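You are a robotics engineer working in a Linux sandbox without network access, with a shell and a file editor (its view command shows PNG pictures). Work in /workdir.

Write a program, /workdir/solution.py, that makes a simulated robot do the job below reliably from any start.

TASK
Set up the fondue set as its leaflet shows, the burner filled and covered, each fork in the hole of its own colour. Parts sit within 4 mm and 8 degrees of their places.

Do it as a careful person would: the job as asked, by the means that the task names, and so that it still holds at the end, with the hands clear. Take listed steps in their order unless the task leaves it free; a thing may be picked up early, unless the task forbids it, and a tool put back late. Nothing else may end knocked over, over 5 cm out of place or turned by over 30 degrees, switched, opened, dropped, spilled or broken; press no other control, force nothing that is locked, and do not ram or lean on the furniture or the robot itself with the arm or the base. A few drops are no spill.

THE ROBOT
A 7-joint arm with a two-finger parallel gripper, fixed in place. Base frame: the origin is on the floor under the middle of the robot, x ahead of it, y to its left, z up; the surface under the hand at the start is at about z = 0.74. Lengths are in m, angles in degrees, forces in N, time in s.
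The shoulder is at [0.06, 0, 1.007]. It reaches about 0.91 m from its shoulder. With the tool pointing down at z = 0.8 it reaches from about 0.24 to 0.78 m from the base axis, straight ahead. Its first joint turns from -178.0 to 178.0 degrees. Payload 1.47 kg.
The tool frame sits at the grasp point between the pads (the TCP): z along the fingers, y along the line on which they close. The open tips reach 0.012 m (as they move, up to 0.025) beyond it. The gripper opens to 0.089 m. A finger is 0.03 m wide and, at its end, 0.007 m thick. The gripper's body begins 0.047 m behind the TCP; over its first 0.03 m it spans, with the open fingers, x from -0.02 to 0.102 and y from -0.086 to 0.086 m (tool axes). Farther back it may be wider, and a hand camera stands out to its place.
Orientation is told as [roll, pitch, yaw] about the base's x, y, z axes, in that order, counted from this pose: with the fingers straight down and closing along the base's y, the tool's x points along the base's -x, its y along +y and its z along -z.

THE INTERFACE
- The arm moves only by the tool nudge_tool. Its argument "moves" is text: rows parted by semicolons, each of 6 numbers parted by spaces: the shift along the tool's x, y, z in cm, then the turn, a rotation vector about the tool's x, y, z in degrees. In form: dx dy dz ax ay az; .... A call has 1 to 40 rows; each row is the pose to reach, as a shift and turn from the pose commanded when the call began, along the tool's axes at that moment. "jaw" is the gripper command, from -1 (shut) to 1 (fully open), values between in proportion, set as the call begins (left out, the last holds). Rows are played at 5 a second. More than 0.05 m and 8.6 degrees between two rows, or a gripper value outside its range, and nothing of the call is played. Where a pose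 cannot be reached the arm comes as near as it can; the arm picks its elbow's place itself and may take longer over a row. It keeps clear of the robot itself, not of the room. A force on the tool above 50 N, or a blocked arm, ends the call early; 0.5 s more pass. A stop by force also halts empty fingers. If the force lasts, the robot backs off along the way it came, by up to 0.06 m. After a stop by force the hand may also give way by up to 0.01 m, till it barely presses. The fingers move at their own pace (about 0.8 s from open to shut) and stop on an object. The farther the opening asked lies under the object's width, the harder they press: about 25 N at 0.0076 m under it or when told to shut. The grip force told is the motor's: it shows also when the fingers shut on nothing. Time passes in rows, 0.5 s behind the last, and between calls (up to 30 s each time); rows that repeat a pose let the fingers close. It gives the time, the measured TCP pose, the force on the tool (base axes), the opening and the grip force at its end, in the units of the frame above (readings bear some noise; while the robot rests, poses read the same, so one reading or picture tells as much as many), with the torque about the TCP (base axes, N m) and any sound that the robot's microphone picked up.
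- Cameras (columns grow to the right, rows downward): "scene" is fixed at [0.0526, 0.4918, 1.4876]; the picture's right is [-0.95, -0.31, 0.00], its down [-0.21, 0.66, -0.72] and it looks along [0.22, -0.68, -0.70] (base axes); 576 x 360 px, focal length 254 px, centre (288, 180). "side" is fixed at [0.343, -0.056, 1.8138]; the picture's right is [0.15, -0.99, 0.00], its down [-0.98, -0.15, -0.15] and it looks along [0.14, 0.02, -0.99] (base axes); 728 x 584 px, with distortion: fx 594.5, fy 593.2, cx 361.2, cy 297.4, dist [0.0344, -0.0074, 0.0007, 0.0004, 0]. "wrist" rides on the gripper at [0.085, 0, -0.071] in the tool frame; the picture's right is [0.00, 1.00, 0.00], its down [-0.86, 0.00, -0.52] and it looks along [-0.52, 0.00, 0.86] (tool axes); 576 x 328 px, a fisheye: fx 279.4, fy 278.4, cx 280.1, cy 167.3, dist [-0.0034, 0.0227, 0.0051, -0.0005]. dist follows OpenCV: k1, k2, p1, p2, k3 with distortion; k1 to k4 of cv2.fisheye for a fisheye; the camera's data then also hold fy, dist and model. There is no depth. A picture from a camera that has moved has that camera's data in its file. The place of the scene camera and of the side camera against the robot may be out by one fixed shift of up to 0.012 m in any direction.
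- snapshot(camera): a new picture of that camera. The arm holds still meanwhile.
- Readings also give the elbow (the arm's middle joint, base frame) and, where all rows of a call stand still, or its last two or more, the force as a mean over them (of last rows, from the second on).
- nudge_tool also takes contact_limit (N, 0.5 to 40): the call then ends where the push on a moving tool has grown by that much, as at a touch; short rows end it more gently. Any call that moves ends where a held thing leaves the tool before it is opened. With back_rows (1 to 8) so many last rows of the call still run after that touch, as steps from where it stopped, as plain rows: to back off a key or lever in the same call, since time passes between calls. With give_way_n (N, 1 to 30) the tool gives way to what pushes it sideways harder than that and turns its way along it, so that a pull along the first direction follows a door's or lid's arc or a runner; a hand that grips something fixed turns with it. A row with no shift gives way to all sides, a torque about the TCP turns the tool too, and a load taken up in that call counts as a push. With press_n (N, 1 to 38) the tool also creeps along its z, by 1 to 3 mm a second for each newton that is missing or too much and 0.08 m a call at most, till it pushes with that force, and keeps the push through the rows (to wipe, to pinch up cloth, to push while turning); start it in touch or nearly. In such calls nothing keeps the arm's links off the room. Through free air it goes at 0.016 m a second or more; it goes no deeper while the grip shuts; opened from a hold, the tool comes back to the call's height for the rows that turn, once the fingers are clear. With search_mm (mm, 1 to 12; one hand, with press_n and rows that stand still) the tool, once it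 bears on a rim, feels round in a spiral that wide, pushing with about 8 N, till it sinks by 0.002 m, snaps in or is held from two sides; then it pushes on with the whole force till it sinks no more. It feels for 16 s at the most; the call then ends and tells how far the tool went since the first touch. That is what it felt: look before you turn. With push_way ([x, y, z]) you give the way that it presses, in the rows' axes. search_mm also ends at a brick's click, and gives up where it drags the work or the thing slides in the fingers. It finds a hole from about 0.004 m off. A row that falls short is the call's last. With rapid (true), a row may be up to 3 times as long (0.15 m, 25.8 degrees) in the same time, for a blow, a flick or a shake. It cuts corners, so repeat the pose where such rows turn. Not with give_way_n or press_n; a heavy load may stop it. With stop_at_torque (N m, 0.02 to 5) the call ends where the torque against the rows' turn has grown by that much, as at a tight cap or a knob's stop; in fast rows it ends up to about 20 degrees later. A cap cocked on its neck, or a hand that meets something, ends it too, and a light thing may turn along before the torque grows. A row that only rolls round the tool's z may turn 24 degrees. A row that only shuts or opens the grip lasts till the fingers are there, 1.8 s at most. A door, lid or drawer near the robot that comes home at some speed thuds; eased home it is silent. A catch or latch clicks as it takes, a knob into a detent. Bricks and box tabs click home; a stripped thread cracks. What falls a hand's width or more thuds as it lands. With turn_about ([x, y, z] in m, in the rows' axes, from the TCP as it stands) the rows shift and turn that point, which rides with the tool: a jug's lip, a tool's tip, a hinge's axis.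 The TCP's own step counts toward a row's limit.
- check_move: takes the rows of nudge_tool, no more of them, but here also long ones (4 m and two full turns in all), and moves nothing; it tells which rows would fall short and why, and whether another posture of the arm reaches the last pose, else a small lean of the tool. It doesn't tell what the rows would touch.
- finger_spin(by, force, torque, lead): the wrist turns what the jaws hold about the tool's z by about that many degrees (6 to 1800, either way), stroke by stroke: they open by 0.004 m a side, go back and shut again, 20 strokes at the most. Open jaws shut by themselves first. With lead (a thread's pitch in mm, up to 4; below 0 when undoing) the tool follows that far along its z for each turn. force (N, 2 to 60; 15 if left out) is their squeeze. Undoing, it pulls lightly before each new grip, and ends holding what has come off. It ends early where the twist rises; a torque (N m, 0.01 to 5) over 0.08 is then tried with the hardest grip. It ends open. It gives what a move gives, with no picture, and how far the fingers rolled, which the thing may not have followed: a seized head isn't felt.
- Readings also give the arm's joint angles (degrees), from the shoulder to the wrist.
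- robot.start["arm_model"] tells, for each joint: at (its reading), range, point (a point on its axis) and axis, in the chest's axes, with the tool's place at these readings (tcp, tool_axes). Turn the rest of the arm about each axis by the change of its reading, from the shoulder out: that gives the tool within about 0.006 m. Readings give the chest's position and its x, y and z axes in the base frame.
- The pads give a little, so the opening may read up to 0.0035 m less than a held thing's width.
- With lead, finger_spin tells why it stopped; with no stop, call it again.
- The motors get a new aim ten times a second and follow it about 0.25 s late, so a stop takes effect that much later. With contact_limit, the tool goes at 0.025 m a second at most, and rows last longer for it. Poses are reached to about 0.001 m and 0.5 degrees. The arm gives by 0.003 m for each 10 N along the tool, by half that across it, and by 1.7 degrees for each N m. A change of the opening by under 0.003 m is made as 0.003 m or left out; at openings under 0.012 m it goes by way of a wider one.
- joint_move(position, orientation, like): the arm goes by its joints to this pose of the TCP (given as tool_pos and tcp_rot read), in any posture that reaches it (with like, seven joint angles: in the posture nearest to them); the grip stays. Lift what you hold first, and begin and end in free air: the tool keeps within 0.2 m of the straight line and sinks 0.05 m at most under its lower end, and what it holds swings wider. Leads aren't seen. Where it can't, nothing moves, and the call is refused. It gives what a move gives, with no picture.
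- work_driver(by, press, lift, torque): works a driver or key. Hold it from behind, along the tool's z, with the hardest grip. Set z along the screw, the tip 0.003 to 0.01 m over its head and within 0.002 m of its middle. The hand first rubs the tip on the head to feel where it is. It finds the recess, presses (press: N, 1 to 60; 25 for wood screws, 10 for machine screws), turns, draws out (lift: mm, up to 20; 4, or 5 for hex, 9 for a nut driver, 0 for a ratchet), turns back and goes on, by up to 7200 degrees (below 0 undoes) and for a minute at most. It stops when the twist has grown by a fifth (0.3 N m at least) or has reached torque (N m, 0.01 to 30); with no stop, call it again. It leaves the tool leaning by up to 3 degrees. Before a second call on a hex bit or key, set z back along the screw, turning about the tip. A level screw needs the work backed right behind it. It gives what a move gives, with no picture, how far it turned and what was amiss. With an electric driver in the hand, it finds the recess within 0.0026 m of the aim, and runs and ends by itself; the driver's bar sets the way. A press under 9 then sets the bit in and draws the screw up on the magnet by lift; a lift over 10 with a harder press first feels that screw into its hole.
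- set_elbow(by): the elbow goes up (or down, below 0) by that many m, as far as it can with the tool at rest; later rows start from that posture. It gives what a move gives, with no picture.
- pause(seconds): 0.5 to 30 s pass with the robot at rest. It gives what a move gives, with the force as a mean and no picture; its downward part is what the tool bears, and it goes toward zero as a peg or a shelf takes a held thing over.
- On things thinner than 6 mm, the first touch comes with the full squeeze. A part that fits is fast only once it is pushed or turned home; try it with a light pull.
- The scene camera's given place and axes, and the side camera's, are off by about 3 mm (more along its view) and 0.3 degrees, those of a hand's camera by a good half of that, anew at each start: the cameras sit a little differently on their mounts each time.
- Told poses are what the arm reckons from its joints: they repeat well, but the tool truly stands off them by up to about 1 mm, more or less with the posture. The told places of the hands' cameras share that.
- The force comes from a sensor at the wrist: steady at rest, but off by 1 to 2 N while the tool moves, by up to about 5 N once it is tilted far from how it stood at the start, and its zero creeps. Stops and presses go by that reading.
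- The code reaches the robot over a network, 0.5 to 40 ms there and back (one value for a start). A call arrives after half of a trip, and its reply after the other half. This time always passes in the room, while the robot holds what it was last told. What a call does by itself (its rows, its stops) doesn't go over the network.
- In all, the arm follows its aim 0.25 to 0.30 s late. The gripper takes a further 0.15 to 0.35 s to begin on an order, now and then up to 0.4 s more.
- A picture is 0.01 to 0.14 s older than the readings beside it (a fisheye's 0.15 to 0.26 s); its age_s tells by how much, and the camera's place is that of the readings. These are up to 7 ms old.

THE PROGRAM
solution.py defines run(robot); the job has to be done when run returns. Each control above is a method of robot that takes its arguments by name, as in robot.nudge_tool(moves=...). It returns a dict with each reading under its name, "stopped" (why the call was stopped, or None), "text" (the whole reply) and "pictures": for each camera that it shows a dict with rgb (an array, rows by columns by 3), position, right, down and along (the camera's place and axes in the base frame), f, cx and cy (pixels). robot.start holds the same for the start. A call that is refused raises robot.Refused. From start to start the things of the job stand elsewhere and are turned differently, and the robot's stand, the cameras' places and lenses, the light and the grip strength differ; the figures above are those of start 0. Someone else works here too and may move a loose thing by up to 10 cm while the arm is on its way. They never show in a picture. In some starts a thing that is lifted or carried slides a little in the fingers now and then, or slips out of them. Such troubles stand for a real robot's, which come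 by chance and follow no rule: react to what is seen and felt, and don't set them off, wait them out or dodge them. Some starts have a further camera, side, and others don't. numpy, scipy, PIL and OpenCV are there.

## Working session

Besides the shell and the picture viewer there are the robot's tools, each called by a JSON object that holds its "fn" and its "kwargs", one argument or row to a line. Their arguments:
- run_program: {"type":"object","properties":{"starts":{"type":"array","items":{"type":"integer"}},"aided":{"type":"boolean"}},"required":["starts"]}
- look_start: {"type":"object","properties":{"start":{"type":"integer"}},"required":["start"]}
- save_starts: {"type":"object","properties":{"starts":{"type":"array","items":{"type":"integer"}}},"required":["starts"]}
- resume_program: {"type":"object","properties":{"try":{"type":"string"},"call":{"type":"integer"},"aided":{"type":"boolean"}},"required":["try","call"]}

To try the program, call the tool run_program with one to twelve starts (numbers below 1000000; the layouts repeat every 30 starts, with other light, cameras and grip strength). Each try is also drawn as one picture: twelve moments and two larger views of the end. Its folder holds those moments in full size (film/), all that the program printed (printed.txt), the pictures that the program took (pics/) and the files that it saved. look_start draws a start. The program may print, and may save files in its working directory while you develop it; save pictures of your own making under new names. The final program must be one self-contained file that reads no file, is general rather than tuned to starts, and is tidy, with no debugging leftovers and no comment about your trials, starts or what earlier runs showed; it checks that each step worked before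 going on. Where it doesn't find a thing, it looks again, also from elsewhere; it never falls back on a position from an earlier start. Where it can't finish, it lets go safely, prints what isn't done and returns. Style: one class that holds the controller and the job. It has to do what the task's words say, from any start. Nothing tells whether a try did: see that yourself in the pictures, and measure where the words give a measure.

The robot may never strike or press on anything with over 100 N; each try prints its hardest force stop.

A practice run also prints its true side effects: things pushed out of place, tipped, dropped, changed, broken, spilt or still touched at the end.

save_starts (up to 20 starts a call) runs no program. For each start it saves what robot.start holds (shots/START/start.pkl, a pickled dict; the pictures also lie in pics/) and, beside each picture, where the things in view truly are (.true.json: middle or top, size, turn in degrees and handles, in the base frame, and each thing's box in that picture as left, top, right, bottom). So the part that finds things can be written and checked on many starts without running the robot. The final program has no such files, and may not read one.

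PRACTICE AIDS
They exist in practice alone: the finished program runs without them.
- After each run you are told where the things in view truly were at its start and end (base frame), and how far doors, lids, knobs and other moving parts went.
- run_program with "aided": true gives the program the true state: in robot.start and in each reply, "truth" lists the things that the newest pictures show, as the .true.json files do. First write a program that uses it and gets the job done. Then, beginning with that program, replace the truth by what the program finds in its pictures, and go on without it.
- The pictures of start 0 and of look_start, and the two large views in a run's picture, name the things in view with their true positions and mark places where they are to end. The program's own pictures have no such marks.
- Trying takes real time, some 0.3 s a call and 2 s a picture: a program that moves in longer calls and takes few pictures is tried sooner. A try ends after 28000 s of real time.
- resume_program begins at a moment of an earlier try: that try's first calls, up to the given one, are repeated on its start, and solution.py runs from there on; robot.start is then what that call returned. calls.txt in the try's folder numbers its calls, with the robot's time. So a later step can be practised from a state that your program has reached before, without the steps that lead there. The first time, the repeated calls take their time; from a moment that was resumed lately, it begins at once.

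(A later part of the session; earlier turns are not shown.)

```bash
cd /workdir; cat src/e_job.py
```

```text
# ---------------------------------------------------------------- the job

TABLE_Z = 0.74
FOUND = 0.4

# Where to look for an overview: x and y from the plate, distance, the hand's yaw and its outward tilt.
SURVEY = [(0, 0, 0.30, 180, 20), (0, 0, 0.28, 90, 0), (0.11, 0.29, 0.34, 130, 20), (0.09, 0.27, 0.34, 220, 20),
          (0, 0, 0.28, 270, 0), (0.13, -0.11, 0.34, 250, 15), (0, 0, 0.28, 180, -10),
          (-0.03, -0.23, 0.30, 180, 10), (0.13, -0.26, 0.34, 100, 15)]


class FondueJob:
    """The controller and the job. A step that goes wrong raises RuntimeError, and its part is tried again."""

    def __init__(self, robot):
        start, model = robot.start, robot.start["arm_model"]
        chest = frame(start["chest position"], np.transpose(start["chest axes"]))
        axes = np.array(model["axis"]) @ chest[:3, :3].T
        self.robot = robot
        self.arm = Record(rest=np.radians(model["at"]), pivots=carry(chest, np.array(model["point"])),
                          axes=axes / length(axes)[:, None],
                          tool=chest @ frame(model["tcp"], np.transpose(model["tool_axes"])))
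        self.parts = {part.name: part for part in make_parts()}
        self.plate = Record(shape=PLATE, pose=None)
        self.ground, self.furniture, self.views = [self.plate], [], []
        self.mount = np.eye(4)
        self.held = self.in_hand = None
        self.read(start)
        self.aim, self.trust = self.tool, 0

    # ------------------------------------------------------------ moving

    def read(self, reply):
        rotation = Rotation.from_euler("xyz", reply["tcp_rot"], degrees=True).as_matrix() @ DOWN
        self.tool, self.width, self.joints = frame(reply["tool_pos"], rotation), reply["width"], reply["joint angles"]
        if self.held:
            self.held.pose = self.tool @ self.in_hand
        return reply

    def play(self, poses, **options):
        """Moves the tool through poses in one call; tells why that stopped early, if it did."""
        steps = np.linalg.inv(self.aim) @ np.array(poses)
        rows = np.hstack([100 * steps[:, :3, 3], np.degrees(turn_vector(steps[:, :3, :3]))])
        moves = "; ".join(" ".join(f"{value:.4f}" for value in row) for row in rows)
        stopped = self.read(self.robot.nudge_tool(moves=moves, **options))["stopped"]
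        miss = np.r_[self.tool[:3, 3] - poses[-1][:3, 3], turn_vector(self.tool[:3, :3] @ poses[-1][:3, :3].T)]
        self.trust = 0 if stopped or length(miss[:3]) > 0.003 or length(miss[3:]) > 0.03 else min(self.trust + 1, 5)
        self.aim = stepped(poses[-1], miss / max(self.trust, 1), poses[-1][:3, 3])
        if self.held and (self.width < 0.6 * self.held.width or "left" in (stopped or "")):
            self.held = None
            raise RuntimeError("it slipped out of the fingers")
        return stopped

    def follow(self, poses):
        """Moves through free air along poses, the first of which is where the tool is."""
        for some in np.array_split(poses[1:], (len(poses) + 19) // 21):
            stopped = self.play(some)
            if stopped:
                raise RuntimeError(f"a move was {stopped}")

    def move(self, goal, step=0.025):
        self.follow(between(self.aim, goal, step=step))

    def steady(self, goal):
        """Takes out what a move left over, and comes to rest."""
        self.move(goal, step=0.01)

    def feel(self, goal):
        """Moves slowly straight to a goal, but only up to a touch; tells how far from it the tool stopped."""
        far = length(goal[:3, 3] - self.tool[:3, 3])
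        self.play(between(self.aim, goal, step=max(0.001, far / 38))[1:], contact_limit=4)
        return length(goal[:3, 3] - self.tool[:3, 3])

    def set_jaw(self, width):
        for _ in range(3):
            self.play([self.aim] * 3, jaw=float(np.clip(width / 0.0445 - 1, -1, 1)))
            if not width or abs(self.width - width) < 0.003:
                break

    def things(self, *but):
        """All that is known to stand on the table."""
        things = [*self.ground, *self.furniture, *self.parts.values()]
        return [thing for thing in things if thing.pose is not None and not any(thing is b for b in but)]

    def route(self, goal):
        """The lowest clear way to a goal: the poses of its straight stretch, to and from which the tool goes vertically."""
        things, points = self.things(self.held), hand_points(self.width)
        if self.held:
            points = np.vstack([points, carry(self.in_hand, self.held.shape.skin)])
        twist = bearing(goal) - bearing(self.tool) - posture(self.arm, goal)[0][6] + self.joints[6]
        levels = np.arange(0, 0.3, 0.015)
        ends = grid(range(len(levels)), range(len(levels)))
        ends = ends[np.argsort(ends.sum(1) + 0.1 * abs(ends[:, 0] - ends[:, 1]), kind="stable")]
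        for margin in (0.016, 0.008):
            for ease in (1, 2, 0.5):
                line = between(self.aim, goal, twist, ease)
                poses = raised(line, levels[:, None])
                free = clearance(poses, points, things, margin + 0.001) > margin
                free &= posture(self.arm, poses, things, roll=174)[1]
                free[0, 0] |= margin < 0.01 and free[0, 1]
                rise = np.linspace(*ends.T, len(line)).T
                good = (free[np.int32(rise + 0.2), range(len(line))] & free[np.int32(rise + 0.8), range(len(line))]).all(1)
                if good.any():
                    return raised(line, rise[good.argmax()] * levels[1])
        raise RuntimeError("there is no clear way")

    def travel(self, goal):
        stretch = self.route(goal)
        if stretch[0, 2, 3] > self.tool[2, 3] + 0.001:
            self.move(stretch[0], step=0.015)
        self.follow(stretch)
        if stretch[-1, 2, 3] > goal[2, 3] + 0.001:
            self.move(goal, step=0.02)

    # ------------------------------------------------------------ seeing

    def look(self):
        self.play([self.aim] * 2)
        picture = self.robot.snapshot(camera="wrist")["pictures"]["wrist"]
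        view = make_view(picture, self.tool, self.width, self.mount)
        if not self.held:
            self.views.append(view)
        return view

    def viewpoint(self, point, far, yaw, tilt):
        """A tool pose that shows a point clear of the fingers, as near as can be to the yaw and outward tilt asked."""
        yaws, tilts, fars = grid(yaw + np.arange(-180, 180, 20), tilt + np.array([0, 10, 20, 30]), [far, far + 0.06]).T
        rotations = spin(tilts, polar(1, bearing(frame(point)) - 90)) @ spin(yaws) @ DOWN
        sights = [0.085, 0, -0.071] + np.outer(fars, [-0.36, 0, 0.933])
        tools = frame(point - (rotations @ sights[..., None])[..., 0], rotations)
        costs = abs(yaws - yaw) + 1.5 * (tilts - tilt) + 800 * (fars - far)
        costs += 150 * hidden(point + 0.015 * UP, tools, [t for t in self.things() if distance(t, point, True) > 0.01])
        fine = posture(self.arm, tools, self.things())[1] & (clearance(tools, hand_points(self.width), self.things()) > 0.02)
        if not fine.any():
            raise RuntimeError("there is no place to look from")
        return tools[fine][costs[fine].argmin()]

    def look_at(self, point, far, yaw, tilt=0):
        self.travel(self.viewpoint(point, far, yaw, tilt))
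        return self.look()

    def find_plate(self):
        """Finds the base plate, which stands fast on the board, from high above."""
        for y in (0.05, -0.25, 0.35):
            goal = self.viewpoint(np.array([0.6, y, TABLE_Z]), 0.46, 180, 20)
            turned = Rotation.from_matrix(goal[:3, :3] @ DOWN).as_euler("xyz", degrees=True)
            self.read(self.robot.joint_move(position=goal[:3, 3].tolist(), orientation=turned.tolist(),
                                            like=posture(self.arm, goal)[0].tolist()))
            self.aim = self.tool
            spots = grid(np.arange(0.35, 0.85, 0.008), np.arange(y - 0.4, y + 0.4, 0.008), [TABLE_Z + 0.012])
            guesses = frame(spots[:, None], spin(np.arange(-60, 60, 15))).reshape(-1, 4, 4)
            for pose, mark in search(PLATE, guesses, [self.look()], [], 1):
                if mark > FOUND:
                    self.plate.pose = frame([*pose[:2, 3], TABLE_Z + 0.012], spin(wrap(heading(pose), 120)))
                    return
        raise RuntimeError("the base plate was not found")

    def calibrate(self):
        """Finds how the camera really sits on the hand, from the plate as seen from several sides."""
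        plate, origin = self.plate.pose, np.zeros(3)

        def as_seen(x, view):
            camera = view.told @ stepped(np.eye(4), x[:, 6:], origin)
            return view.camera @ np.linalg.inv(camera) @ stepped(plate, x[:, :6], plate[:3, 3])

        views = [view for view in self.views if length(view.camera[:3, 3] - plate[:3, 3]) < 0.42]
        spread = np.array([0.004, 0.004, 0.0005, 0, 0, 0.02] + [0.002] * 3 + [0.004] * 3)
        x = adjust(PLATE, views, [], as_seen, spread, (8, 8, 6, 6, 5, 4, 4, 3, 3, 2.5, 2, 2))
        self.mount, self.plate.pose = stepped(np.eye(4), x[6:], origin), stepped(plate, x[:6], plate[:3, 3])
        for view in self.views:
            view.camera = view.told @ self.mount

    def on_board(self, x, y, z=0.0):
        return carry(self.plate.pose, np.array([[x, y, z]]))[0]

    def survey(self):
        """Looks the whole board over and finds all that stands on it."""
        self.find_plate()
        for x, y, far, yaw, tilt in SURVEY:
            self.look_at(self.on_board(x, y, 0.008), far, yaw, tilt)
        self.calibrate()
        self.ground += [Record(shape=BOARD, pose=self.plate.pose), Record(shape=TABLE, pose=raised(self.plate.pose, -0.012))]
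        spots = grid(np.arange(0.17, 0.36, 0.006), np.arange(-0.3, 0.3, 0.006), [-0.007])
        guesses = self.plate.pose @ frame(spots[:, None], spin(np.arange(-10, 11, 2)) @ spin(30, [0, 1, 0]))
        self.furniture = [Record(shape=LEAFLET, pose=pose)
                          for pose, mark in search(LEAFLET, guesses.reshape(-1, 4, 4), self.views, [], 2)[:1]]
        for shape, word in ((RACK, " fork"), (HOLDER, "leg ")):
            group = [part for part in self.parts.values() if word in part.name]
            for part in group:
                self.find(part, bar=0.5)
            for part in group:
                self.locate(part)
            centre = np.mean([part.pose[:3, 3] for part in group], 0)
            self.furniture.append(Record(shape=shape, pose=frame(centre, self.plate.pose[:3, :3])))
        for name in ("pot", "fork ring", "pot ring", "fuel gel", "collar", "snuffer", "burner cup"):
            self.find(self.parts[name])

    def guesses(self, part, span):
        """Poses in which a part could rest: around its last place or, without a span, anywhere near the board."""
        shape, step = part.shape, np.clip(part.shape.radius / 9, 0.003, 0.007)
        if shape.slender and part.pose is None:
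            rests, step = frame([[0, 0, 0.0035]]), 0.003
        elif shape.slender:
            rests = frame([0, 0, 0.008], spin(np.arange(0, 360, 12)) @ spin(90, [0, 1, 0])) @ frame(-UP * shape.height / 2)
        else:
            rests = frame(rotation=spin(np.arange(0, shape.period or 1, 15)))
        centre = inside(self.plate.pose, middle(shape, part.pose)) if span else (0.03, 0)
        spots = grid(*(np.arange(c - s, c + s, step) for c, s in zip(centre, (span, span) if span else (0.32, 0.5))), [0])
        over = (spots - np.clip(spots, *BOARD.boxes[0]) + 1e-9) * [1, 1, 0]
        foot = length(shape.skin[shape.skin[:, 2] < 0.005, :2]).max()
        beyond = np.minimum(length(over), foot)
        slope = np.where((beyond > 1e-6) & (beyond < foot) & (not shape.slender), 0.012 / (foot + beyond), 0)
        spots[:, 2] = 0.009 * (length(spots) < 0.091) - np.where(beyond < foot, slope * beyond, 0.012)
        tipped = turn(np.cross(UP, over) * (np.arcsin(slope) / length(over))[:, None])
        return (self.plate.pose @ frame(spots, tipped)[:, None] @ rests).reshape(-1, 4, 4)

    def find(self, part, span=None, bar=FOUND):
        """Searches for a part in the pictures taken since it last moved."""
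        views, others = self.views[part.since:][-10:], self.things(part)
        found = search(part.shape, self.guesses(part, span), views, others, 5 if part.shape.radius < 0.04 else 2)
        if span:
            found.append(settle(part.shape, part.pose, views, others, STEADY, FREE))
        pose, mark = max(found, key=lambda item: item[1], default=(None, 0))
        part.sure = mark > bar
        if part.sure:
            part.pose = pose
        return part.sure

    def locate(self, part):
        """Makes sure of a part's place, looking again from other sides until it is found."""
        if part.sure:
            return
        if part.pose is not None:
            for yaw, far in ((180, 0.28), (90, 0.28), (270, 0.34)):
                self.look_at(middle(part.shape, part.pose), far, yaw)
                if self.find(part, 0.14):
                    return
        elif self.find(part):
            return
        for x, y, yaw in [(0.13, -0.27, 90), (-0.08, -0.25, 150), (-0.08, -0.05, 230), (0.16, -0.04, 250),
                          (0.16, 0.25, 180), (-0.06, 0.25, 180), (0.05, -0.2, 60)]:
            self.look_at(self.on_board(x, y, 0.01), 0.27, yaw)
            if self.find(part):
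                return
        raise RuntimeError(f"the {part.name} was not found")

    def best_views(self, part, count):
        return sorted(self.views[part.since:], key=lambda v: -nearness(v, middle(part.shape, part.pose)))[:count]

    def look_around(self, aim):
        """Takes a picture, refines the part aimed at, and finds anew the loose parts that are not where they were."""
        view = self.look()
        for part in sorted(self.parts.values(), key=lambda part: part is not aim):
            if part.placed or not part.sure:
                continue
            others, spread = self.things(part), freedom(part.pose)
            mark, weight = quality(part.shape, part.pose, [view], others, tinted=False)
            if weight > 0.5 and (mark < 0.35 or part is aim):
                pose = fit(part.shape, part.pose, [view], others, LEVEL)
                if quality(part.shape, pose, [view], others, tinted=False)[0] < 0.35:
                    part.since = len(self.views) - 1
                    self.find(part, 0.12)
                elif part is aim:
                    views = self.best_views(part, 2 if spread is LEVEL else 4)
                    part.pose = settle(part.shape, pose, views, others, spread, spread)[0]

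    # ------------------------------------------------------------ planning a grip

    def seat(self, part):
        """The poses in which a part is set up: on its support as that really stands, drawn toward the plate's axis."""
        under, plate = self.parts.get(part.on, self.plate).pose, self.plate.pose
        centre = under[:3, 3] if part.seat[:2].any() else (under[:3, 3] + plate[:3, 3]) / 2
        position = np.r_[centre[:2], plate[2, 3]] + spin(heading(under)) @ part.seat
        return frame(position, spin(heading(plate) + np.arange(0, 360, part.period)))

    def judge(self, part, tools, opening, rise, own=()):
        """A cost for working at each of these tool poses with the fingers at an opening; infinite where it can't be done."""
        things, costs = self.things(part), np.full(len(tools), np.inf)
        joints, fine = posture(self.arm, tools, things)
        fine &= clearance(tools, hand_points(part.width), self.ground, 0.002) > 0.001
        fine &= posture(self.arm, raised(tools, rise))[1]
        if own:
            fine[fine] &= clearance(tools[fine], hand_points(opening), own, 0.002) > 0.0008
        things = self.things(part, *self.ground)
        gaps = np.minimum(*(clearance(tools[fine], hand_points(w), things, 0.012) for w in (opening, part.width)))
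        costs[fine] = np.where(gaps > 0.001, (0.012 - gaps) ** 2 * 1e5, np.inf)
        return costs + 0.04 * lean(tools[:, :3, :3] @ DOWN) + (joints[:, 6] / 130) ** 4 + 0.004 * abs(joints[:, 6]), joints

    def choose_grip(self, part):
        """The best grip (tool pose in the part's frame, opening) that serves both to take a part and to set it up."""
        if not part.shape.period and part.period < 180 or lean(part.pose) > 45:
            level = np.degrees(np.arctan2(part.pose[2, 1], part.pose[2, 0])) if lean(part.pose) > 2 else -heading(part.pose)
            part.pose = part.pose @ frame(rotation=spin(level))
        tools = part.pose @ part.grips
        usable = np.flatnonzero(lean(tools[:, :3, :3] @ DOWN) < 58)
        blind = hidden(middle(part.shape, part.pose, 1.8), raised(tools[usable], 0.04), self.things(part))
        rise = 0.085 if part.depth > 0.05 else 0.045
        options = []
        for extra, opening in enumerate(part.openings):
            costs, joints = self.judge(part, tools[usable], opening, rise, [part])
            costs += part.grip_costs[usable] + 3 * extra + 4 * blind + 0.003 * abs(joints[:, 6] - self.joints[6])
            options += [(cost, i, opening, roll) for cost, i, roll in zip(costs, usable, joints[:, 6]) if cost < np.inf]
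        options.sort()
        seats, best = raised(self.seat(part), part.slack), (np.inf, None, None)
        for first in range(0, len(options), 24):
            costs, indices, openings, rolls = np.transpose(options[first:first + 24])
            if costs[0] + 2 > best[0]:
                break
            ends = seats @ part.grips[np.int32(indices), None]
            extra, joints = self.judge(part, ends.reshape(-1, 4, 4), part.openings[-1], part.depth + 0.02)
            extra = extra.reshape(len(costs), -1) + 0.005 * abs(joints[:, 6].reshape(len(costs), -1) - rolls[:, None])
            totals = costs + extra.min(1)
            if totals.min() < best[0]:
                best = totals.min(), part.grips[int(indices[totals.argmin()])], openings[totals.argmin()]
        if best[1] is None:
            raise RuntimeError("there is no room to grip it")
        return best[1:]

    def choose_seat(self, part):
        """Of the poses in which the held part is set up, the handiest."""
        seats = self.seat(part)
        costs, joints = self.judge(part, raised(seats, part.slack) @ np.linalg.inv(self.in_hand), part.openings[-1],
                                   part.depth + 0.02)
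        if costs.min() == np.inf:
            raise RuntimeError("it sits too badly in the fingers")
        return (costs + 0.02 * abs(joints[:, 6] - self.joints[6])).argmin()

    # ------------------------------------------------------------ the steps

    def approach(self, part):
        """Brings the open hand just over a part, following it if it is moved; gives the grip and the way in."""
        for _ in range(5):
            self.locate(part)
            grip, opening = self.choose_grip(part)
            planned, tool = middle(part.shape, part.pose), part.pose @ grip
            way = UP - tool[:3, 1] * tool[2, 1]
            top = ((carry(part.pose, part.shape.skin) - tool[:3, 3]) @ way).max()
            way *= top + 0.037
            if abs(self.width - opening) > 0.002:
                self.set_jaw(opening)
            high = raised(frame(way) @ tool, np.array([0.06, 0.03]))
            for stop in [*high[posture(self.arm, high)[1]][:1], None]:
                if stop is None:
                    self.steady(frame(way) @ part.pose @ grip)
                else:
                    self.travel(stop)
                self.look_around(part)
                room = clearance(part.pose @ grip, hand_points(opening), self.things(part, *self.ground))
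                if not part.sure or length(middle(part.shape, part.pose) - planned) > 0.006 or room < 0:
                    break
            else:
                return grip, way
        raise RuntimeError("it does not stay where it was seen")

    def pick(self, part):
        grip, way = self.approach(part)
        tool = part.pose @ grip
        self.move(frame(way) @ tool)
        if self.feel(tool) > 0.0025:
            raise RuntimeError("the fingers met something")
        opening = self.width
        self.set_jaw(0)
        if abs(self.width - part.width) > 0.003:
            self.set_jaw(opening)
            raise RuntimeError("the grip missed")
        part.origin, self.held, self.in_hand = part.pose, part, np.linalg.inv(grip)
        self.move(raised(self.aim, 0.016), step=0.006)

    def gauge(self, part):
        """Measures how the held part sits in the fingers and where its support stands."""
        view, under = self.look(), self.parts.get(part.on, self.plate)
        axes = self.tool[:3, :3]
        near = fit(part.shape, part.pose, [view], [], GRIPPED, axes)
        far = fit(part.shape, wander(part.shape, part.pose, [view], [], SLID, axes), [view], [], SLID, axes)
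        near_mark, far_mark = (quality(part.shape, pose, [view], [], tinted=False)[0] for pose in (near, far))
        self.note = inside(self.tool, middle(part.shape, far)) - inside(self.tool, middle(part.shape, part.pose)), lean(far)
        part.pose = far if far_mark > 1.3 * near_mark + 0.03 else near
        self.in_hand = np.linalg.inv(self.tool) @ part.pose
        if quality(under.shape, under.pose, [view], self.things(under))[1] > 0.8:
            under.pose = fit(under.shape, under.pose, [view], self.things(under), STEADY)

    def place(self, part):
        """Carries the held part over its seat and feels it in."""
        hover, choice = part.depth + 0.017, self.choose_seat(part)
        self.travel(raised(self.seat(part)[choice], hover) @ np.linalg.inv(self.in_hand))
        for offset in [0, 0, *polar(0.0016, [0, 180, 90, 270]), *polar(0.003, [45, 225, 135, 315])]:
            if not np.any(offset):
                self.gauge(part)
                choice = self.choose_seat(part)
            goal = frame(offset + np.zeros(3)) @ self.seat(part)[choice] @ np.linalg.inv(self.in_hand)
            self.move(raised(goal, hover), step=0.01)
            self.move(raised(goal, part.depth + 0.006), step=0.004)
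            if 0.001 < self.feel(raised(goal, -0.007)) < part.slack + 0.007:
                self.move(raised(goal, self.tool[2, 3] - goal[2, 3] + 0.0003))
                return
            self.move(raised(goal, hover), step=0.01)
        raise RuntimeError("it does not go in")

    def let_go(self):
        """Opens the fingers and draws them up clear of the part."""
        part, self.held = self.held, None
        self.set_jaw(part.openings[-1])
        top = carry(part.pose, part.shape.skin)[:, 2].max()
        self.move(raised(self.aim, top + 0.04 - self.tool[2, 3]), step=0.008)
        part.since, part.sure = len(self.views), False

    def check(self, part):
        """Looks whether a part sits in its seat, from a second side if the first leaves doubt."""
        seats = self.seat(part)
        seat = seats[abs(wrap(heading(seats) - heading(part.pose))).argmin()]
        high = raised(self.aim, np.array([0.05, 0.025]))
        for stop in high[posture(self.arm, high)[1]][:1]:
            self.move(stop)
        views, others = [self.look()], self.things(part)
        for _ in range(2):
            pose = settle(part.shape, seat, views, others, LEVEL, LEVEL)[0]
            mark = quality(part.shape, pose, views, others, tinted=False)[0]
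            if mark > 0.35 and length(pose[:3, 3] - seat[:3, 3]) < 0.003 and abs(wrap(heading(pose) - heading(seat))) < 5:
                part.pose, part.placed = pose, True
                return
            if len(views) == 1:
                views.append(self.look_at(middle(part.shape, seat), 0.22, 180 + 70 * np.sign(self.joints[6])))
        raise RuntimeError("it does not sit in its place")

    def recover(self, part):
        """After a step went wrong: puts back what is held, and draws the hand up."""
        if self.held:
            try:
                home = part.origin @ np.linalg.inv(self.in_hand)
                self.travel(raised(home, part.depth + 0.017))
                for depth in (0.007, 0.03, 0.055):
                    if self.feel(raised(home, -depth)) > 0.001:
                        break
                self.let_go()
            except RuntimeError as trouble:
                print(f"{part.name}: while putting it back, {trouble}")
        self.held = None
        self.play(between(self.aim, raised(self.aim, 0.05), step=0.01)[1:])
        self.set_jaw(max(self.width, part.openings[0]))
        part.since, part.sure = len(self.views), False

    def set_up(self, part):
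        for _ in range(5):
            try:
                self.pick(part)
                self.place(part)
                self.let_go()
                self.check(part)
                return
            except RuntimeError as trouble:
                print(f"{part.name}: {trouble}")
                self.recover(part)
        raise RuntimeError(f"the {part.name} could not be set up")

    def run(self):
        try:
            self.survey()
            for part in self.parts.values():
                self.set_up(part)
            print("The fondue set is set up.")
        except (RuntimeError, self.robot.Refused) as trouble:
            print(f"Stopped: {trouble}. Not done: {', '.join(p.name for p in self.parts.values() if not p.placed)}.")


def run(robot):
    FondueJob(robot).run()
```

```bash
cd /workdir; cat devrun.py dev_solution.py ed.py ev.sh t_plan.py lib.py; ls runs | tail -30
```

```text
"""Development wrapper: runs src/*.py with logging."""
import glob as _g, json, pickle, os, sys, time, traceback
for _f in sorted(_g.glob('/workdir/src/*.py')): exec(compile(open(_f).read(),_f,'exec'))
np.set_printoptions(precision=1,suppress=True,linewidth=200)
MAP={'burner cup':'burner cup','fuel gel':'fuel gel insert','collar':'brass burner collar','snuffer':'snuffer','pot ring':'iron pot ring','pot':'fondue pot','fork ring':'fork ring'}
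def tname(n): return MAP.get(n) or ('iron leg' if n.startswith('leg') else n.replace(' fork',' fondue fork'))
LOG=None
def log(*a):
    print(*a,file=LOG,flush=True)
class Spy:
    def __init__(s,robot): s.r=robot; s.start=robot.start; s.Refused=robot.Refused; s.n=0; s.t=0; s.truth=[]; s.job=None; s.snaps=[]
    def __getattr__(s,name):
        f=getattr(s.r,name)
        def call(**k):
            s.n+=1
            try: o=f(**k)
            except s.Refused as e:
                log(f'   #{s.n} {name} REFUSED {e}'); raise
            if 'truth' in o and name=='snapshot':
                t=o['truth']; s.truth=t if isinstance(t,list) else t['things']
            if name=='snapshot':
                j=s.job; log(f'   #{s.n} snap')
                s.snaps.append(dict(n=s.n,camera=k.get('camera'),tool=j.tool,width=j.width,mount=j.mount,truth=s.truth,held=j.held and j.held.name,plate=j.plate.pose,
                    parts={n:(p.pose,p.sure,p.placed) for n,p in j.parts.items()},furniture=[f.pose for f in j.furniture]))
            else:
                s.t=o['t']; ex={a:(round(b,3) if isinstance(b,float) else b) for a,b in k.items() if a not in('moves','position','orientation','like')}
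                snd=[l for l in o['text'].split('\n') if 'sound' in l.lower() or 'heard' in l.lower()]
                log(f'   #{s.n} t{o["t"]:.0f} {name[:5]}',k.get('moves','').count(';')+1,ex or '',np.array(o['tool_pos'])*1000,np.array(o['tcp_rot']),'w%.1f'%(1000*o['width']),'F',np.array(o['ft_force']),'J3 %.0f J7 %.0f'%(o['joint angles'][2],o['joint angles'][6]),o['stopped'] or '',*snd)
            return o
        return call
def desc(part):
    if part.pose is None: return 'none'
    return '%s l%.0f h%.0f'%(middle(part.shape,part.pose)*1000,lean(part.pose),heading(part.pose))
_settle=settle
def settle(*a,**k):
    r=_settle(*a,**k); MARK.append(round(float(r[1]),2)); return r
MARK=[]
_quality=quality
def quality(*a,**k):
    r=_quality(*a,**k)
    if k.get('tinted')==False and r[1]>0.5: MARK.append('e%.2f'%r[0])
    return r
class Dev(FondueJob):
    def err(s,part):
        T=[t for t in s.robot.truth if t['name']==tname(part.name)]
        if not T or part.pose is None: return ''
        c=middle(part.shape,part.pose); t=min(T,key=lambda t:length(c-t['centre'])); e=(c-t['centre'])*1000
        return 'ERR %s tilt %d yaw %d'%(e,t['tilt'],t['yaw'])
def wrapm(name):
    base=getattr(FondueJob,name)
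    def m(s,*a,**k):
        part=a[0] if a and hasattr(a[0],'name') else None; t0=time.process_time(); MARK.clear()
        if name in BIG: log(f'{name} {part.name if part else ""} ...')
        try: r=base(s,*a,**k)
        except RuntimeError as e:
            log(f' {name} !! {e}',MARK); raise
        extra=''
        if name=='choose_grip': extra='pitch %.0f open %.0f'%(lean(r[0]@frame(rotation=DOWN)),r[1]*1000)
        if name=='feel': extra='left %.1f'%(r*1000)
        if name=='gauge' and s.held: extra='in hand %s'%(s.in_hand[:3,3]*1000)+(' far %s %.0f'%(s.note[0]*1000,s.note[1]) if hasattr(s,'note') else '')
        if name=='find': extra=str(r)
        log(f' {name}',part.name+' '+desc(part)+' '+s.err(part) if part else '',extra,' '.join(map(str,MARK)),'%.1fs'%(time.process_time()-t0)); MARK.clear()
        return r
    setattr(Dev,name,m)
BIG=('set_up','pick','place','recover','survey','let_go')
for n in BIG+('find','look_around','choose_grip','gauge','check','feel','calibrate'):
    if hasattr(FondueJob,n): wrapm(n)
def run(robot):
    global LOG
    LOG=open('events.txt','w'); spy=Spy(robot); job=Dev(spy); spy.job=job; t0=time.process_time()
    try: job.run()
    except Exception: traceback.print_exc(file=LOG); print(traceback.format_exc()[-700:])
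    finally:
        pickle.dump(spy.snaps,open('snaps.pkl','wb')); print('calls',spy.n,'pics',len(spy.snaps),'t',spy.t,'cpu %.0f'%(time.process_time()-t0))
import sys
sys.path.insert(0,'/workdir')
from devrun import run
import re
A,B,C,D,E=['/workdir/src/'+f for f in ('a_geom.py','b_shapes.py','c_vision.py','d_plan.py','e_job.py')]
def sub(f,a,b):
    s=open(f).read(); assert s.count(a)==1,(f,s.count(a),a); open(f,'w').write(s.replace(a,b))
def fn(f,name,new):
    """replace a function or method by name"""
    s=open(f).read(); m=re.search(r'^( *)def '+name+r'\(',s,flags=re.M); assert m,name
    ind=m.group(1); end=re.compile(r'\n\n+(?= {0,%d}\S)'%len(ind)).search(s,m.end()); end=end.start() if end else len(s.rstrip('\n'))
    new=new.strip('\n')
    open(f,'w').write(s[:m.start()]+new+s[end:] if new else s[:m.start()]+s[end:].lstrip('\n'))
#!/bin/bash
# ev.sh run from to : compact event log
grep -v '^   #.*nudge [0-9]*  [^s]*$' runs/$1*/events.txt | grep -v -E "jaw|snap$|^ (pick|let_go|set_up|place|survey) [^!]|^(pick|let_go|place) " | sed -E 's/stopped in row ([0-9]+): the force on the tool changed.*/TOUCH \1/; s/nudge ([0-9]+) .*contact_limit.: ([0-9.]+).? /feel\1 /; s/ +/ /g' | cut -c1-${W:-150} | sed -n "${2:-1},${3:-\$}p"
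from lib import *
MAP={'burner cup':'burner cup','fuel gel':'fuel gel insert','collar':'brass burner collar','snuffer':'snuffer','pot ring':'iron pot ring','pot':'fondue pot','fork ring':'fork ring'}
def world(s,rng=None):
    st=pickle.load(open(f'shots/{s}/start.pkl','rb')); j=FondueJob(Record(start=st)); T=truth(s); y0=T['red fondue fork']['centre'][1]+0.18
    j.plate.pose=frame([.55,y0,.752]); j.ground+=[Record(shape=BOARD,pose=j.plate.pose),Record(shape=TABLE,pose=raised(j.plate.pose,-.012))]
    j.furniture=[Record(shape=LEAFLET,pose=frame([.795,y0,.745],spin(30,[0,1,0]))),Record(shape=RACK,pose=frame([.705,y0-.18,.756])),Record(shape=HOLDER,pose=frame([.48,y0+.215,.755]))]
    for n,p in j.parts.items():
        p.sure=True
        if n.startswith('leg'): p.pose=frame([.48,y0+.115+.05*int(n[-1]),.755]); continue
        t=T[MAP.get(n) or n.replace(' fork',' fondue fork')]; c=np.array(t['centre'])
        if n=='pot ring': c[0]-=0.01
        R=spin(t['yaw']+90.)
        if t['tilt']>2:
            d=inside(j.plate.pose,c); out=np.array([max(0,d[0]-0.2)-max(0,-0.1-d[0]),max(0,d[1]-0.345),0]); out/=length(out)
            R=spin(float(t['tilt']),np.cross(UP,out))@R
            p.pose=frame(c-R[:,2]*p.shape.height/2,R)
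        else: p.pose=frame([c[0],c[1],t['foot_top_z'][0]],R)
    return j
def teleport(j,tool,width):
    j.tool=j.aim=tool; j.width=width; j.joints=posture(j.arm,tool)[0]
    if j.held: j.held.pose=tool@j.in_hand
if __name__=='__main__':
  for s in map(int,sys.argv[1:]):
    j=world(s); teleport(j,j.viewpoint(j.on_board(.13,-.26,.008),.34,100,15),.089); out=[]; t0=time.time()
    for n,p in j.parts.items():
        try:
            g,o=j.choose_grip(p); tool=p.pose@g
            gap=clearance(tool,hand_points(o),j.things(p,*j.ground)); txt='%s %d/%d/%d'%(n[:4],lean(g@frame(rotation=DOWN)),o*1000,gap*1000)
            j.width=o; high=raised(tool,np.array([0.11,0.08,0.05])); j.route(high[posture(j.arm,high)[1]][0])
            j.held=p; j.in_hand=np.linalg.inv(g); teleport(j,raised(tool,0.016),p.width)
            c=j.choose_seat(p); goal=raised(j.seat(p)[c],p.depth+0.017)@g; r=j.route(goal)
            txt+=' h%d'%(1000*((r@j.in_hand)[:,2,3].max()-.752))
            teleport(j,raised(goal,0.05),p.openings[-1]); j.held=None; p.pose=j.seat(p)[c]; p.placed=True
            out.append(txt)
        except RuntimeError as e:
            out.append('**%s %s**'%(n,e)); j.held=None; p.pose=j.seat(p)[0]
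    print(s,'%.0fs'%(time.time()-t0),' | '.join(out),flush=True)
import glob as _g, json, pickle, os, sys, time
for _f in sorted(_g.glob('/workdir/src/*.py')): exec(compile(open(_f).read(),_f,'exec'))
import glob, geo
np.set_printoptions(precision=4,suppress=True,linewidth=170)
CAM=frame([0.085,0,-0.071],Rotation.from_matrix(np.array([[0,1,0],[-0.8554,0,-0.5180],[-0.5180,0,0.8554]]).T).as_matrix())
def load_view(p,width=0.089,mount=np.eye(4)):
    pic=geo.load(p)
    told=frame(pic['position'],Rotation.from_matrix(np.array([pic['right'],pic['down'],pic['along']]).T).as_matrix())
    v=make_view(pic,told@np.linalg.inv(CAM),width,mount); v.rgb=pic['rgb']; v.name=os.path.basename(p)[:3]; return v
def truth(s):
    T={}
    for f in glob.glob(f'/workdir/shots/{s%30}/pics/*.true.json'):
        for t in json.load(open(f))['things']:
            n=t['name']
            if n=='iron leg': n+='%.2f'%t['centre'][1]
            T.setdefault(n,t)
    return T
def overlay(v,items,k=2,gain=1.2,box=None,others=(),spots=False,skin=False):
    im=cv2.resize((255*(v.rgb[:,:,::-1]/255.)**(1/gain)).astype(np.uint8),None,fx=k,fy=k,interpolation=cv2.INTER_CUBIC)
    al=[]
    def dot(uv,c,r=14):
        for u in uv: cv2.circle(im,tuple(int(x) for x in ((u+0.5)*k-0.5)*16),r,c,-1,cv2.LINE_AA,4)
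    for sh,pose in items:
        if not len(sh.edges) or skin:
            for b in sh.boxes:
                c=grid(*b.T)
                for i in range(8):
                    for j in range(i):
                        if bin(i^j).count('1')==1: dot(project(v,carry(pose,np.linspace(c[i],c[j],40))),(255,0,255),10)
            if not len(sh.edges): continue
        P,_=outline(v,sh,pose,others)
        al.append(project(v,carry(pose,sh.skin)))
        if len(P): dot(project(v,carry(pose,P[:,:3])),(0,255,0))
        if spots: dot(project(v,carry(pose,sh.spots)),(0,0,255),20)
    if box and al:
        uv=np.vstack(al)*k; c=(uv.min(0)+uv.max(0))/2; h=max((uv.max(0)-uv.min(0)).max()/2*1.2,30*k); s=box/2/h
        im=cv2.warpAffine(im,np.array([[s,0,box/2-s*c[0]],[0,s,box/2-s*c[1]]]),(box,box),flags=cv2.INTER_AREA)
    elif box: im=cv2.resize(im,(box,box))
    return im
def sheet(ims,cols,out='/workdir/v/m.png'):
    ims=list(ims)
    while len(ims)%cols: ims.append(np.zeros_like(ims[0]))
    cv2.imwrite(out,np.vstack([np.hstack(ims[i:i+cols]) for i in range(0,len(ims),cols)]))
007_start2
008_start10
009_start10
010_start10
011_start1
011_start13
011_start15
011_start17
011_start18
011_start21
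011_start22
011_start25
011_start5
011_start9
012_start0
013_start0
014_start0
015_start0
016_start0
017_start0
017_start10
018_start2
018_start21
018_start25
019_start13
019_start17
019_start18
019_start22
019_start23
019_start5
```

```bash
cd /workdir; ./ev.sh 019_start13 | tail -75; cat runs/019_start13/printed.txt; ls runs/019_start13
```

```text
 feel left 0.3 0.0s
 gauge pot ring [551. 7. 883.7] l2 h0 ERR [-10. -0. -0.3] tilt 2 yaw -90 in hand [ 0.2 -51.8 28.8] far [0.2 2. 2.4] 2 e0.15 e0.56 0.2s
 #225 t391 feel25 [550.2 -43.2 878.1] [ -1.7 0. -179.5] w16.0 F [ 0.6 -0.8 -3.2] J3 54 J7 5 TOUCH 22
 feel left 6.6 0.0s
 check pot ring [550.7 9. 857. ] l0 h0 ERR [-9.3 -1. 0. ] tilt 0 yaw -90 0.6 e0.61 0.2s
set_up pot ...
 choose_grip pot [636.9 379.3 784.5] l16 h77 ERR [-0.1 -0.7 0.5] tilt 16 yaw -12 pitch 0 open 24 0.6s
 look_around pot [637.2 379.7 784.8] l17 h78 ERR [ 0.2 -0.3 0.8] tilt 16 yaw -12 e0.57 e0.64 0.52 0.4s
 look_around pot [637.4 380.1 784.9] l16 h77 ERR [0.4 0.1 0.9] tilt 16 yaw -12 e0.59 e0.69 0.45 0.5s
 #239 t416 feel39 [584.6 373. 819.1] [ -5.8 -15.7 -72.3] w25.7 F [ 0.3 -0.8 0.1] J3 50 J7 -49 
 feel left 0.4 0.0s
 gauge pot [551.5 9.7 914.5] l0 h0 ERR [0.5 0.7 0.5] tilt 1 yaw -91 in hand [ 0.2 55. 65.3] far [ 0. -0.1 0.9] 1 e0.64 e0.75 0.2s
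 #249 t434 feel21 [522.9 57.4 921.1] [ 0.7 -0.2 -149.9] w5.6 F [ 0.3 -0.3 -5.4] J3 100 J7 -32 TOUCH 17
 feel left 7.2 0.0s
 check pot [551.7 7.7 889.8] l0 h0 ERR [ 0.7 -0.3 0.8] tilt 0 yaw -91 0.55 e0.64 0.2s
set_up fork ring ...
 choose_grip fork ring [704.1 119.7 765.6] l0 h0 ERR [ 0.1 -0.3 0.6] tilt 0 yaw -90 pitch 0 open 44 0.2s
 look_around fork ring [704.8 119.1 765.6] l0 h0 ERR [ 0.8 -0.9 0.6] tilt 0 yaw -90 e0.74 e0.82 0.75 0.4s
 look_around fork ring [704.8 119.1 765.6] l0 h0 ERR [ 0.8 -0.9 0.6] tilt 0 yaw -90 e0.68 e0.80 0.75 0.4s
 #266 t460 feel29 [704.9 119.5 788.6] [ 0. 0. -179.9] w44.0 F [ 0.7 -0.9 2.3] J3 129 J7 -12 
 feel left 1.2 0.0s
 gauge fork ring [550.7 7.1 952.4] l0 h0 ERR [ 0.7 -0.9 0.4] tilt 0 yaw -90 in hand [-0.3 0.7 37. ] far [-0.6 0.9 2.1] 0 e0.65 e0.68 0.2s
 #276 t477 feel21 [552.2 8.3 953.7] [ 0. 0.2 -179.9] w36.7 F [ 0.4 -0.5 0.9] J3 100 J7 -16 TOUCH 17
 feel left 7.7 0.0s
 check fork ring [550.6 8.7 929.6] l0 h1 ERR [ 0.6 -0.3 -0.4] tilt 0 yaw -90 0.77 e0.82 0.2s
set_up blue fork ...
 choose_grip blue fork [ 730.6 -215.1 820.8] l0 h-0 ERR [ 0.6 -0.1 -0.2] tilt 0 yaw -90 pitch 10 open 28 0.4s
 look_around blue fork [ 731.8 -213.8 820.8] l0 h-0 ERR [ 1.8 1.2 -0.2] tilt 0 yaw -90 e0.74 e0.79 0.75 e0.63 e0.72 e0.74 e0.67 e0.63 0.2s
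 look_around blue fork [ 731.8 -213.8 820.8] l0 h-0 ERR [ 1.8 1.2 -0.2] tilt 0 yaw -90 e0.31 e0.71 0.75 e0.50 e0.70 e0.73 e0.77 e0.57 0.2s
 #291 t502 feel38 [ 730.2 -215.1 884.1] [ -0.4 10. -150.2] w28.4 F [ 0.9 -0.6 0. ] J3 94 J7 -75 
 feel left 0.4 0.0s
 gauge blue fork [ 543.4 41.6 1009.9] l7 h0 ERR [ -4.6 -3.4 -11.1] tilt 0 yaw -90 in hand [-36.8 -0.1 133.7] far [-9.4 0.9 8.3] 7 e0.37 e0.52 0.2s
 #301 t520 feel38 [ 546.5 48.1 1052.4] [ 0.9 16.6 -149.6] w14.5 F [ 1.1 -0.7 0.4] J3 59 J7 -72 TOUCH 17
 feel left 51.7 0.0s
 gauge blue fork [ 549.9 48.4 1019.5] l0 h-0 ERR [ -3.1 -2.6 -10.5] tilt 7 yaw -90 in hand [-36.8 -0.3 133.6] far [ 6. -0.3 -9.1] 5 e0.49 e0.60 0.1s
 #307 t529 feel39 [ 547. 48.6 1052.7] [ 0.8 16.5 -149.5] w14.5 F [ 0.7 -0.8 0.6] J3 59 J7 -72 TOUCH 17
 feel left 52.1 0.0s
 #311 t536 feel38 [ 548.3 48.5 1052.6] [ 0.9 16.5 -149.5] w14.5 F [ 0.7 -0.9 0.1] J3 59 J7 -72 TOUCH 17
 feel left 52.0 0.0s
 #315 t544 feel39 [ 545.6 48.1 1052.4] [ 1. 16.6 -149.5] w14.5 F [ 0.5 -0.9 0.5] J3 59 J7 -72 TOUCH 17
 feel left 51.8 0.0s
 #319 t551 feel39 [ 546.4 49.9 1052.2] [ 0.4 16.8 -149.6] w14.5 F [ 0.7 -0.8 0.2] J3 60 J7 -72 TOUCH 17
 feel left 51.6 0.0s
 #323 t559 feel39 [ 546.1 46.6 1052.1] [ 0.7 17. -149.5] w14.5 F [ 0.7 -0.8 0.1] J3 60 J7 -72 TOUCH 17
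 feel left 51.5 0.0s
 #327 t566 feel39 [ 548.7 51.3 1052.2] [ 0.6 16.9 -150. ] w14.5 F [ 0.5 -0.8 0. ] J3 60 J7 -71 TOUCH 17
 feel left 51.6 0.0s
 #331 t574 feel38 [ 544. 46. 1051.9] [ 0.5 16.5 -149.6] w14.5 F [ 1.4 -0.5 0.3] J3 60 J7 -72 TOUCH 17
 feel left 51.3 0.0s
 #335 t581 feel39 [ 544.2 50.1 1051.8] [ 0.7 17.1 -149.9] w14.5 F [ 0.7 -0.5 0.2] J3 60 J7 -71 TOUCH 17
 feel left 51.2 0.0s
 #339 t589 feel39 [ 549. 46.3 1051.8] [ 0.9 16.6 -149.8] w14.5 F [ 0.5 -0.8 0.3] J3 61 J7 -71 TOUCH 17
 feel left 51.2 0.0s
 place !! it does not go in []
recover blue fork ...
 #344 t600 feel39 [ 729.8 -212.6 950.7] [ 0.5 16.8 -149.9] w14.5 F [ 0.9 -0.6 0.2] J3 98 J7 -77 TOUCH 15
 feel left 63.6 0.0s
 recover blue fork [ 733.2 -211.9 877.4] l0 h0 ERR [ 180.2 -262.9 -152.6] tilt 7 yaw -90 0.1s
 find blue fork [ 733.2 -211.9 877.4] l0 h0 ERR [105.2 89.1 118.4] tilt 90 yaw -73 False 0.33 0.07 0.4s
 pick !! there is no clear way []
recover blue fork ...
 recover blue fork [ 733.2 -211.9 877.4] l0 h0 ERR [105.2 89.1 118.4] tilt 90 yaw -73 0.0s
 find blue fork [ 733.2 -211.9 877.4] l0 h0 ERR [105.2 89.1 118.4] tilt 90 yaw -73 False 0.38 0.04 0.4s
 pick !! there is no clear way []
recover blue fork ...
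 recover blue fork [ 733.2 -211.9 877.4] l0 h0 ERR [105.2 89.1 118.4] tilt 90 yaw -73 0.0s
 find blue fork [ 733.2 -211.9 877.4] l0 h0 ERR [105.2 89.1 118.4] tilt 90 yaw -73 False 0.35 0.06 0.4s
 pick !! there is no clear way []
recover blue fork ...
 recover blue fork [ 733.2 -211.9 877.4] l0 h0 ERR [105.2 89.1 118.4] tilt 90 yaw -73 0.0s
 find blue fork [ 733.2 -211.9 877.4] l0 h0 ERR [105.2 89.1 118.4] tilt 90 yaw -73 False 0.33 0.07 0.4s
 pick !! there is no clear way []
recover blue fork ...
 recover blue fork [ 733.2 -211.9 877.4] l0 h0 ERR [105.2 89.1 118.4] tilt 90 yaw -73 0.0s
 set_up !! the blue fork could not be set up []
blue fork: it does not go in
blue fork: there is no clear way
blue fork: there is no clear way
blue fork: there is no clear way
blue fork: there is no clear way
Stopped: the blue fork could not be set up. Not done: blue fork, white fork, green fork, purple fork, yellow fork, red fork.
calls 368 pics 58 t 628.0 cpu 68
calls.txt
events.txt
film
film.png
pics
printed.txt
snaps.pkl
solution.py
```

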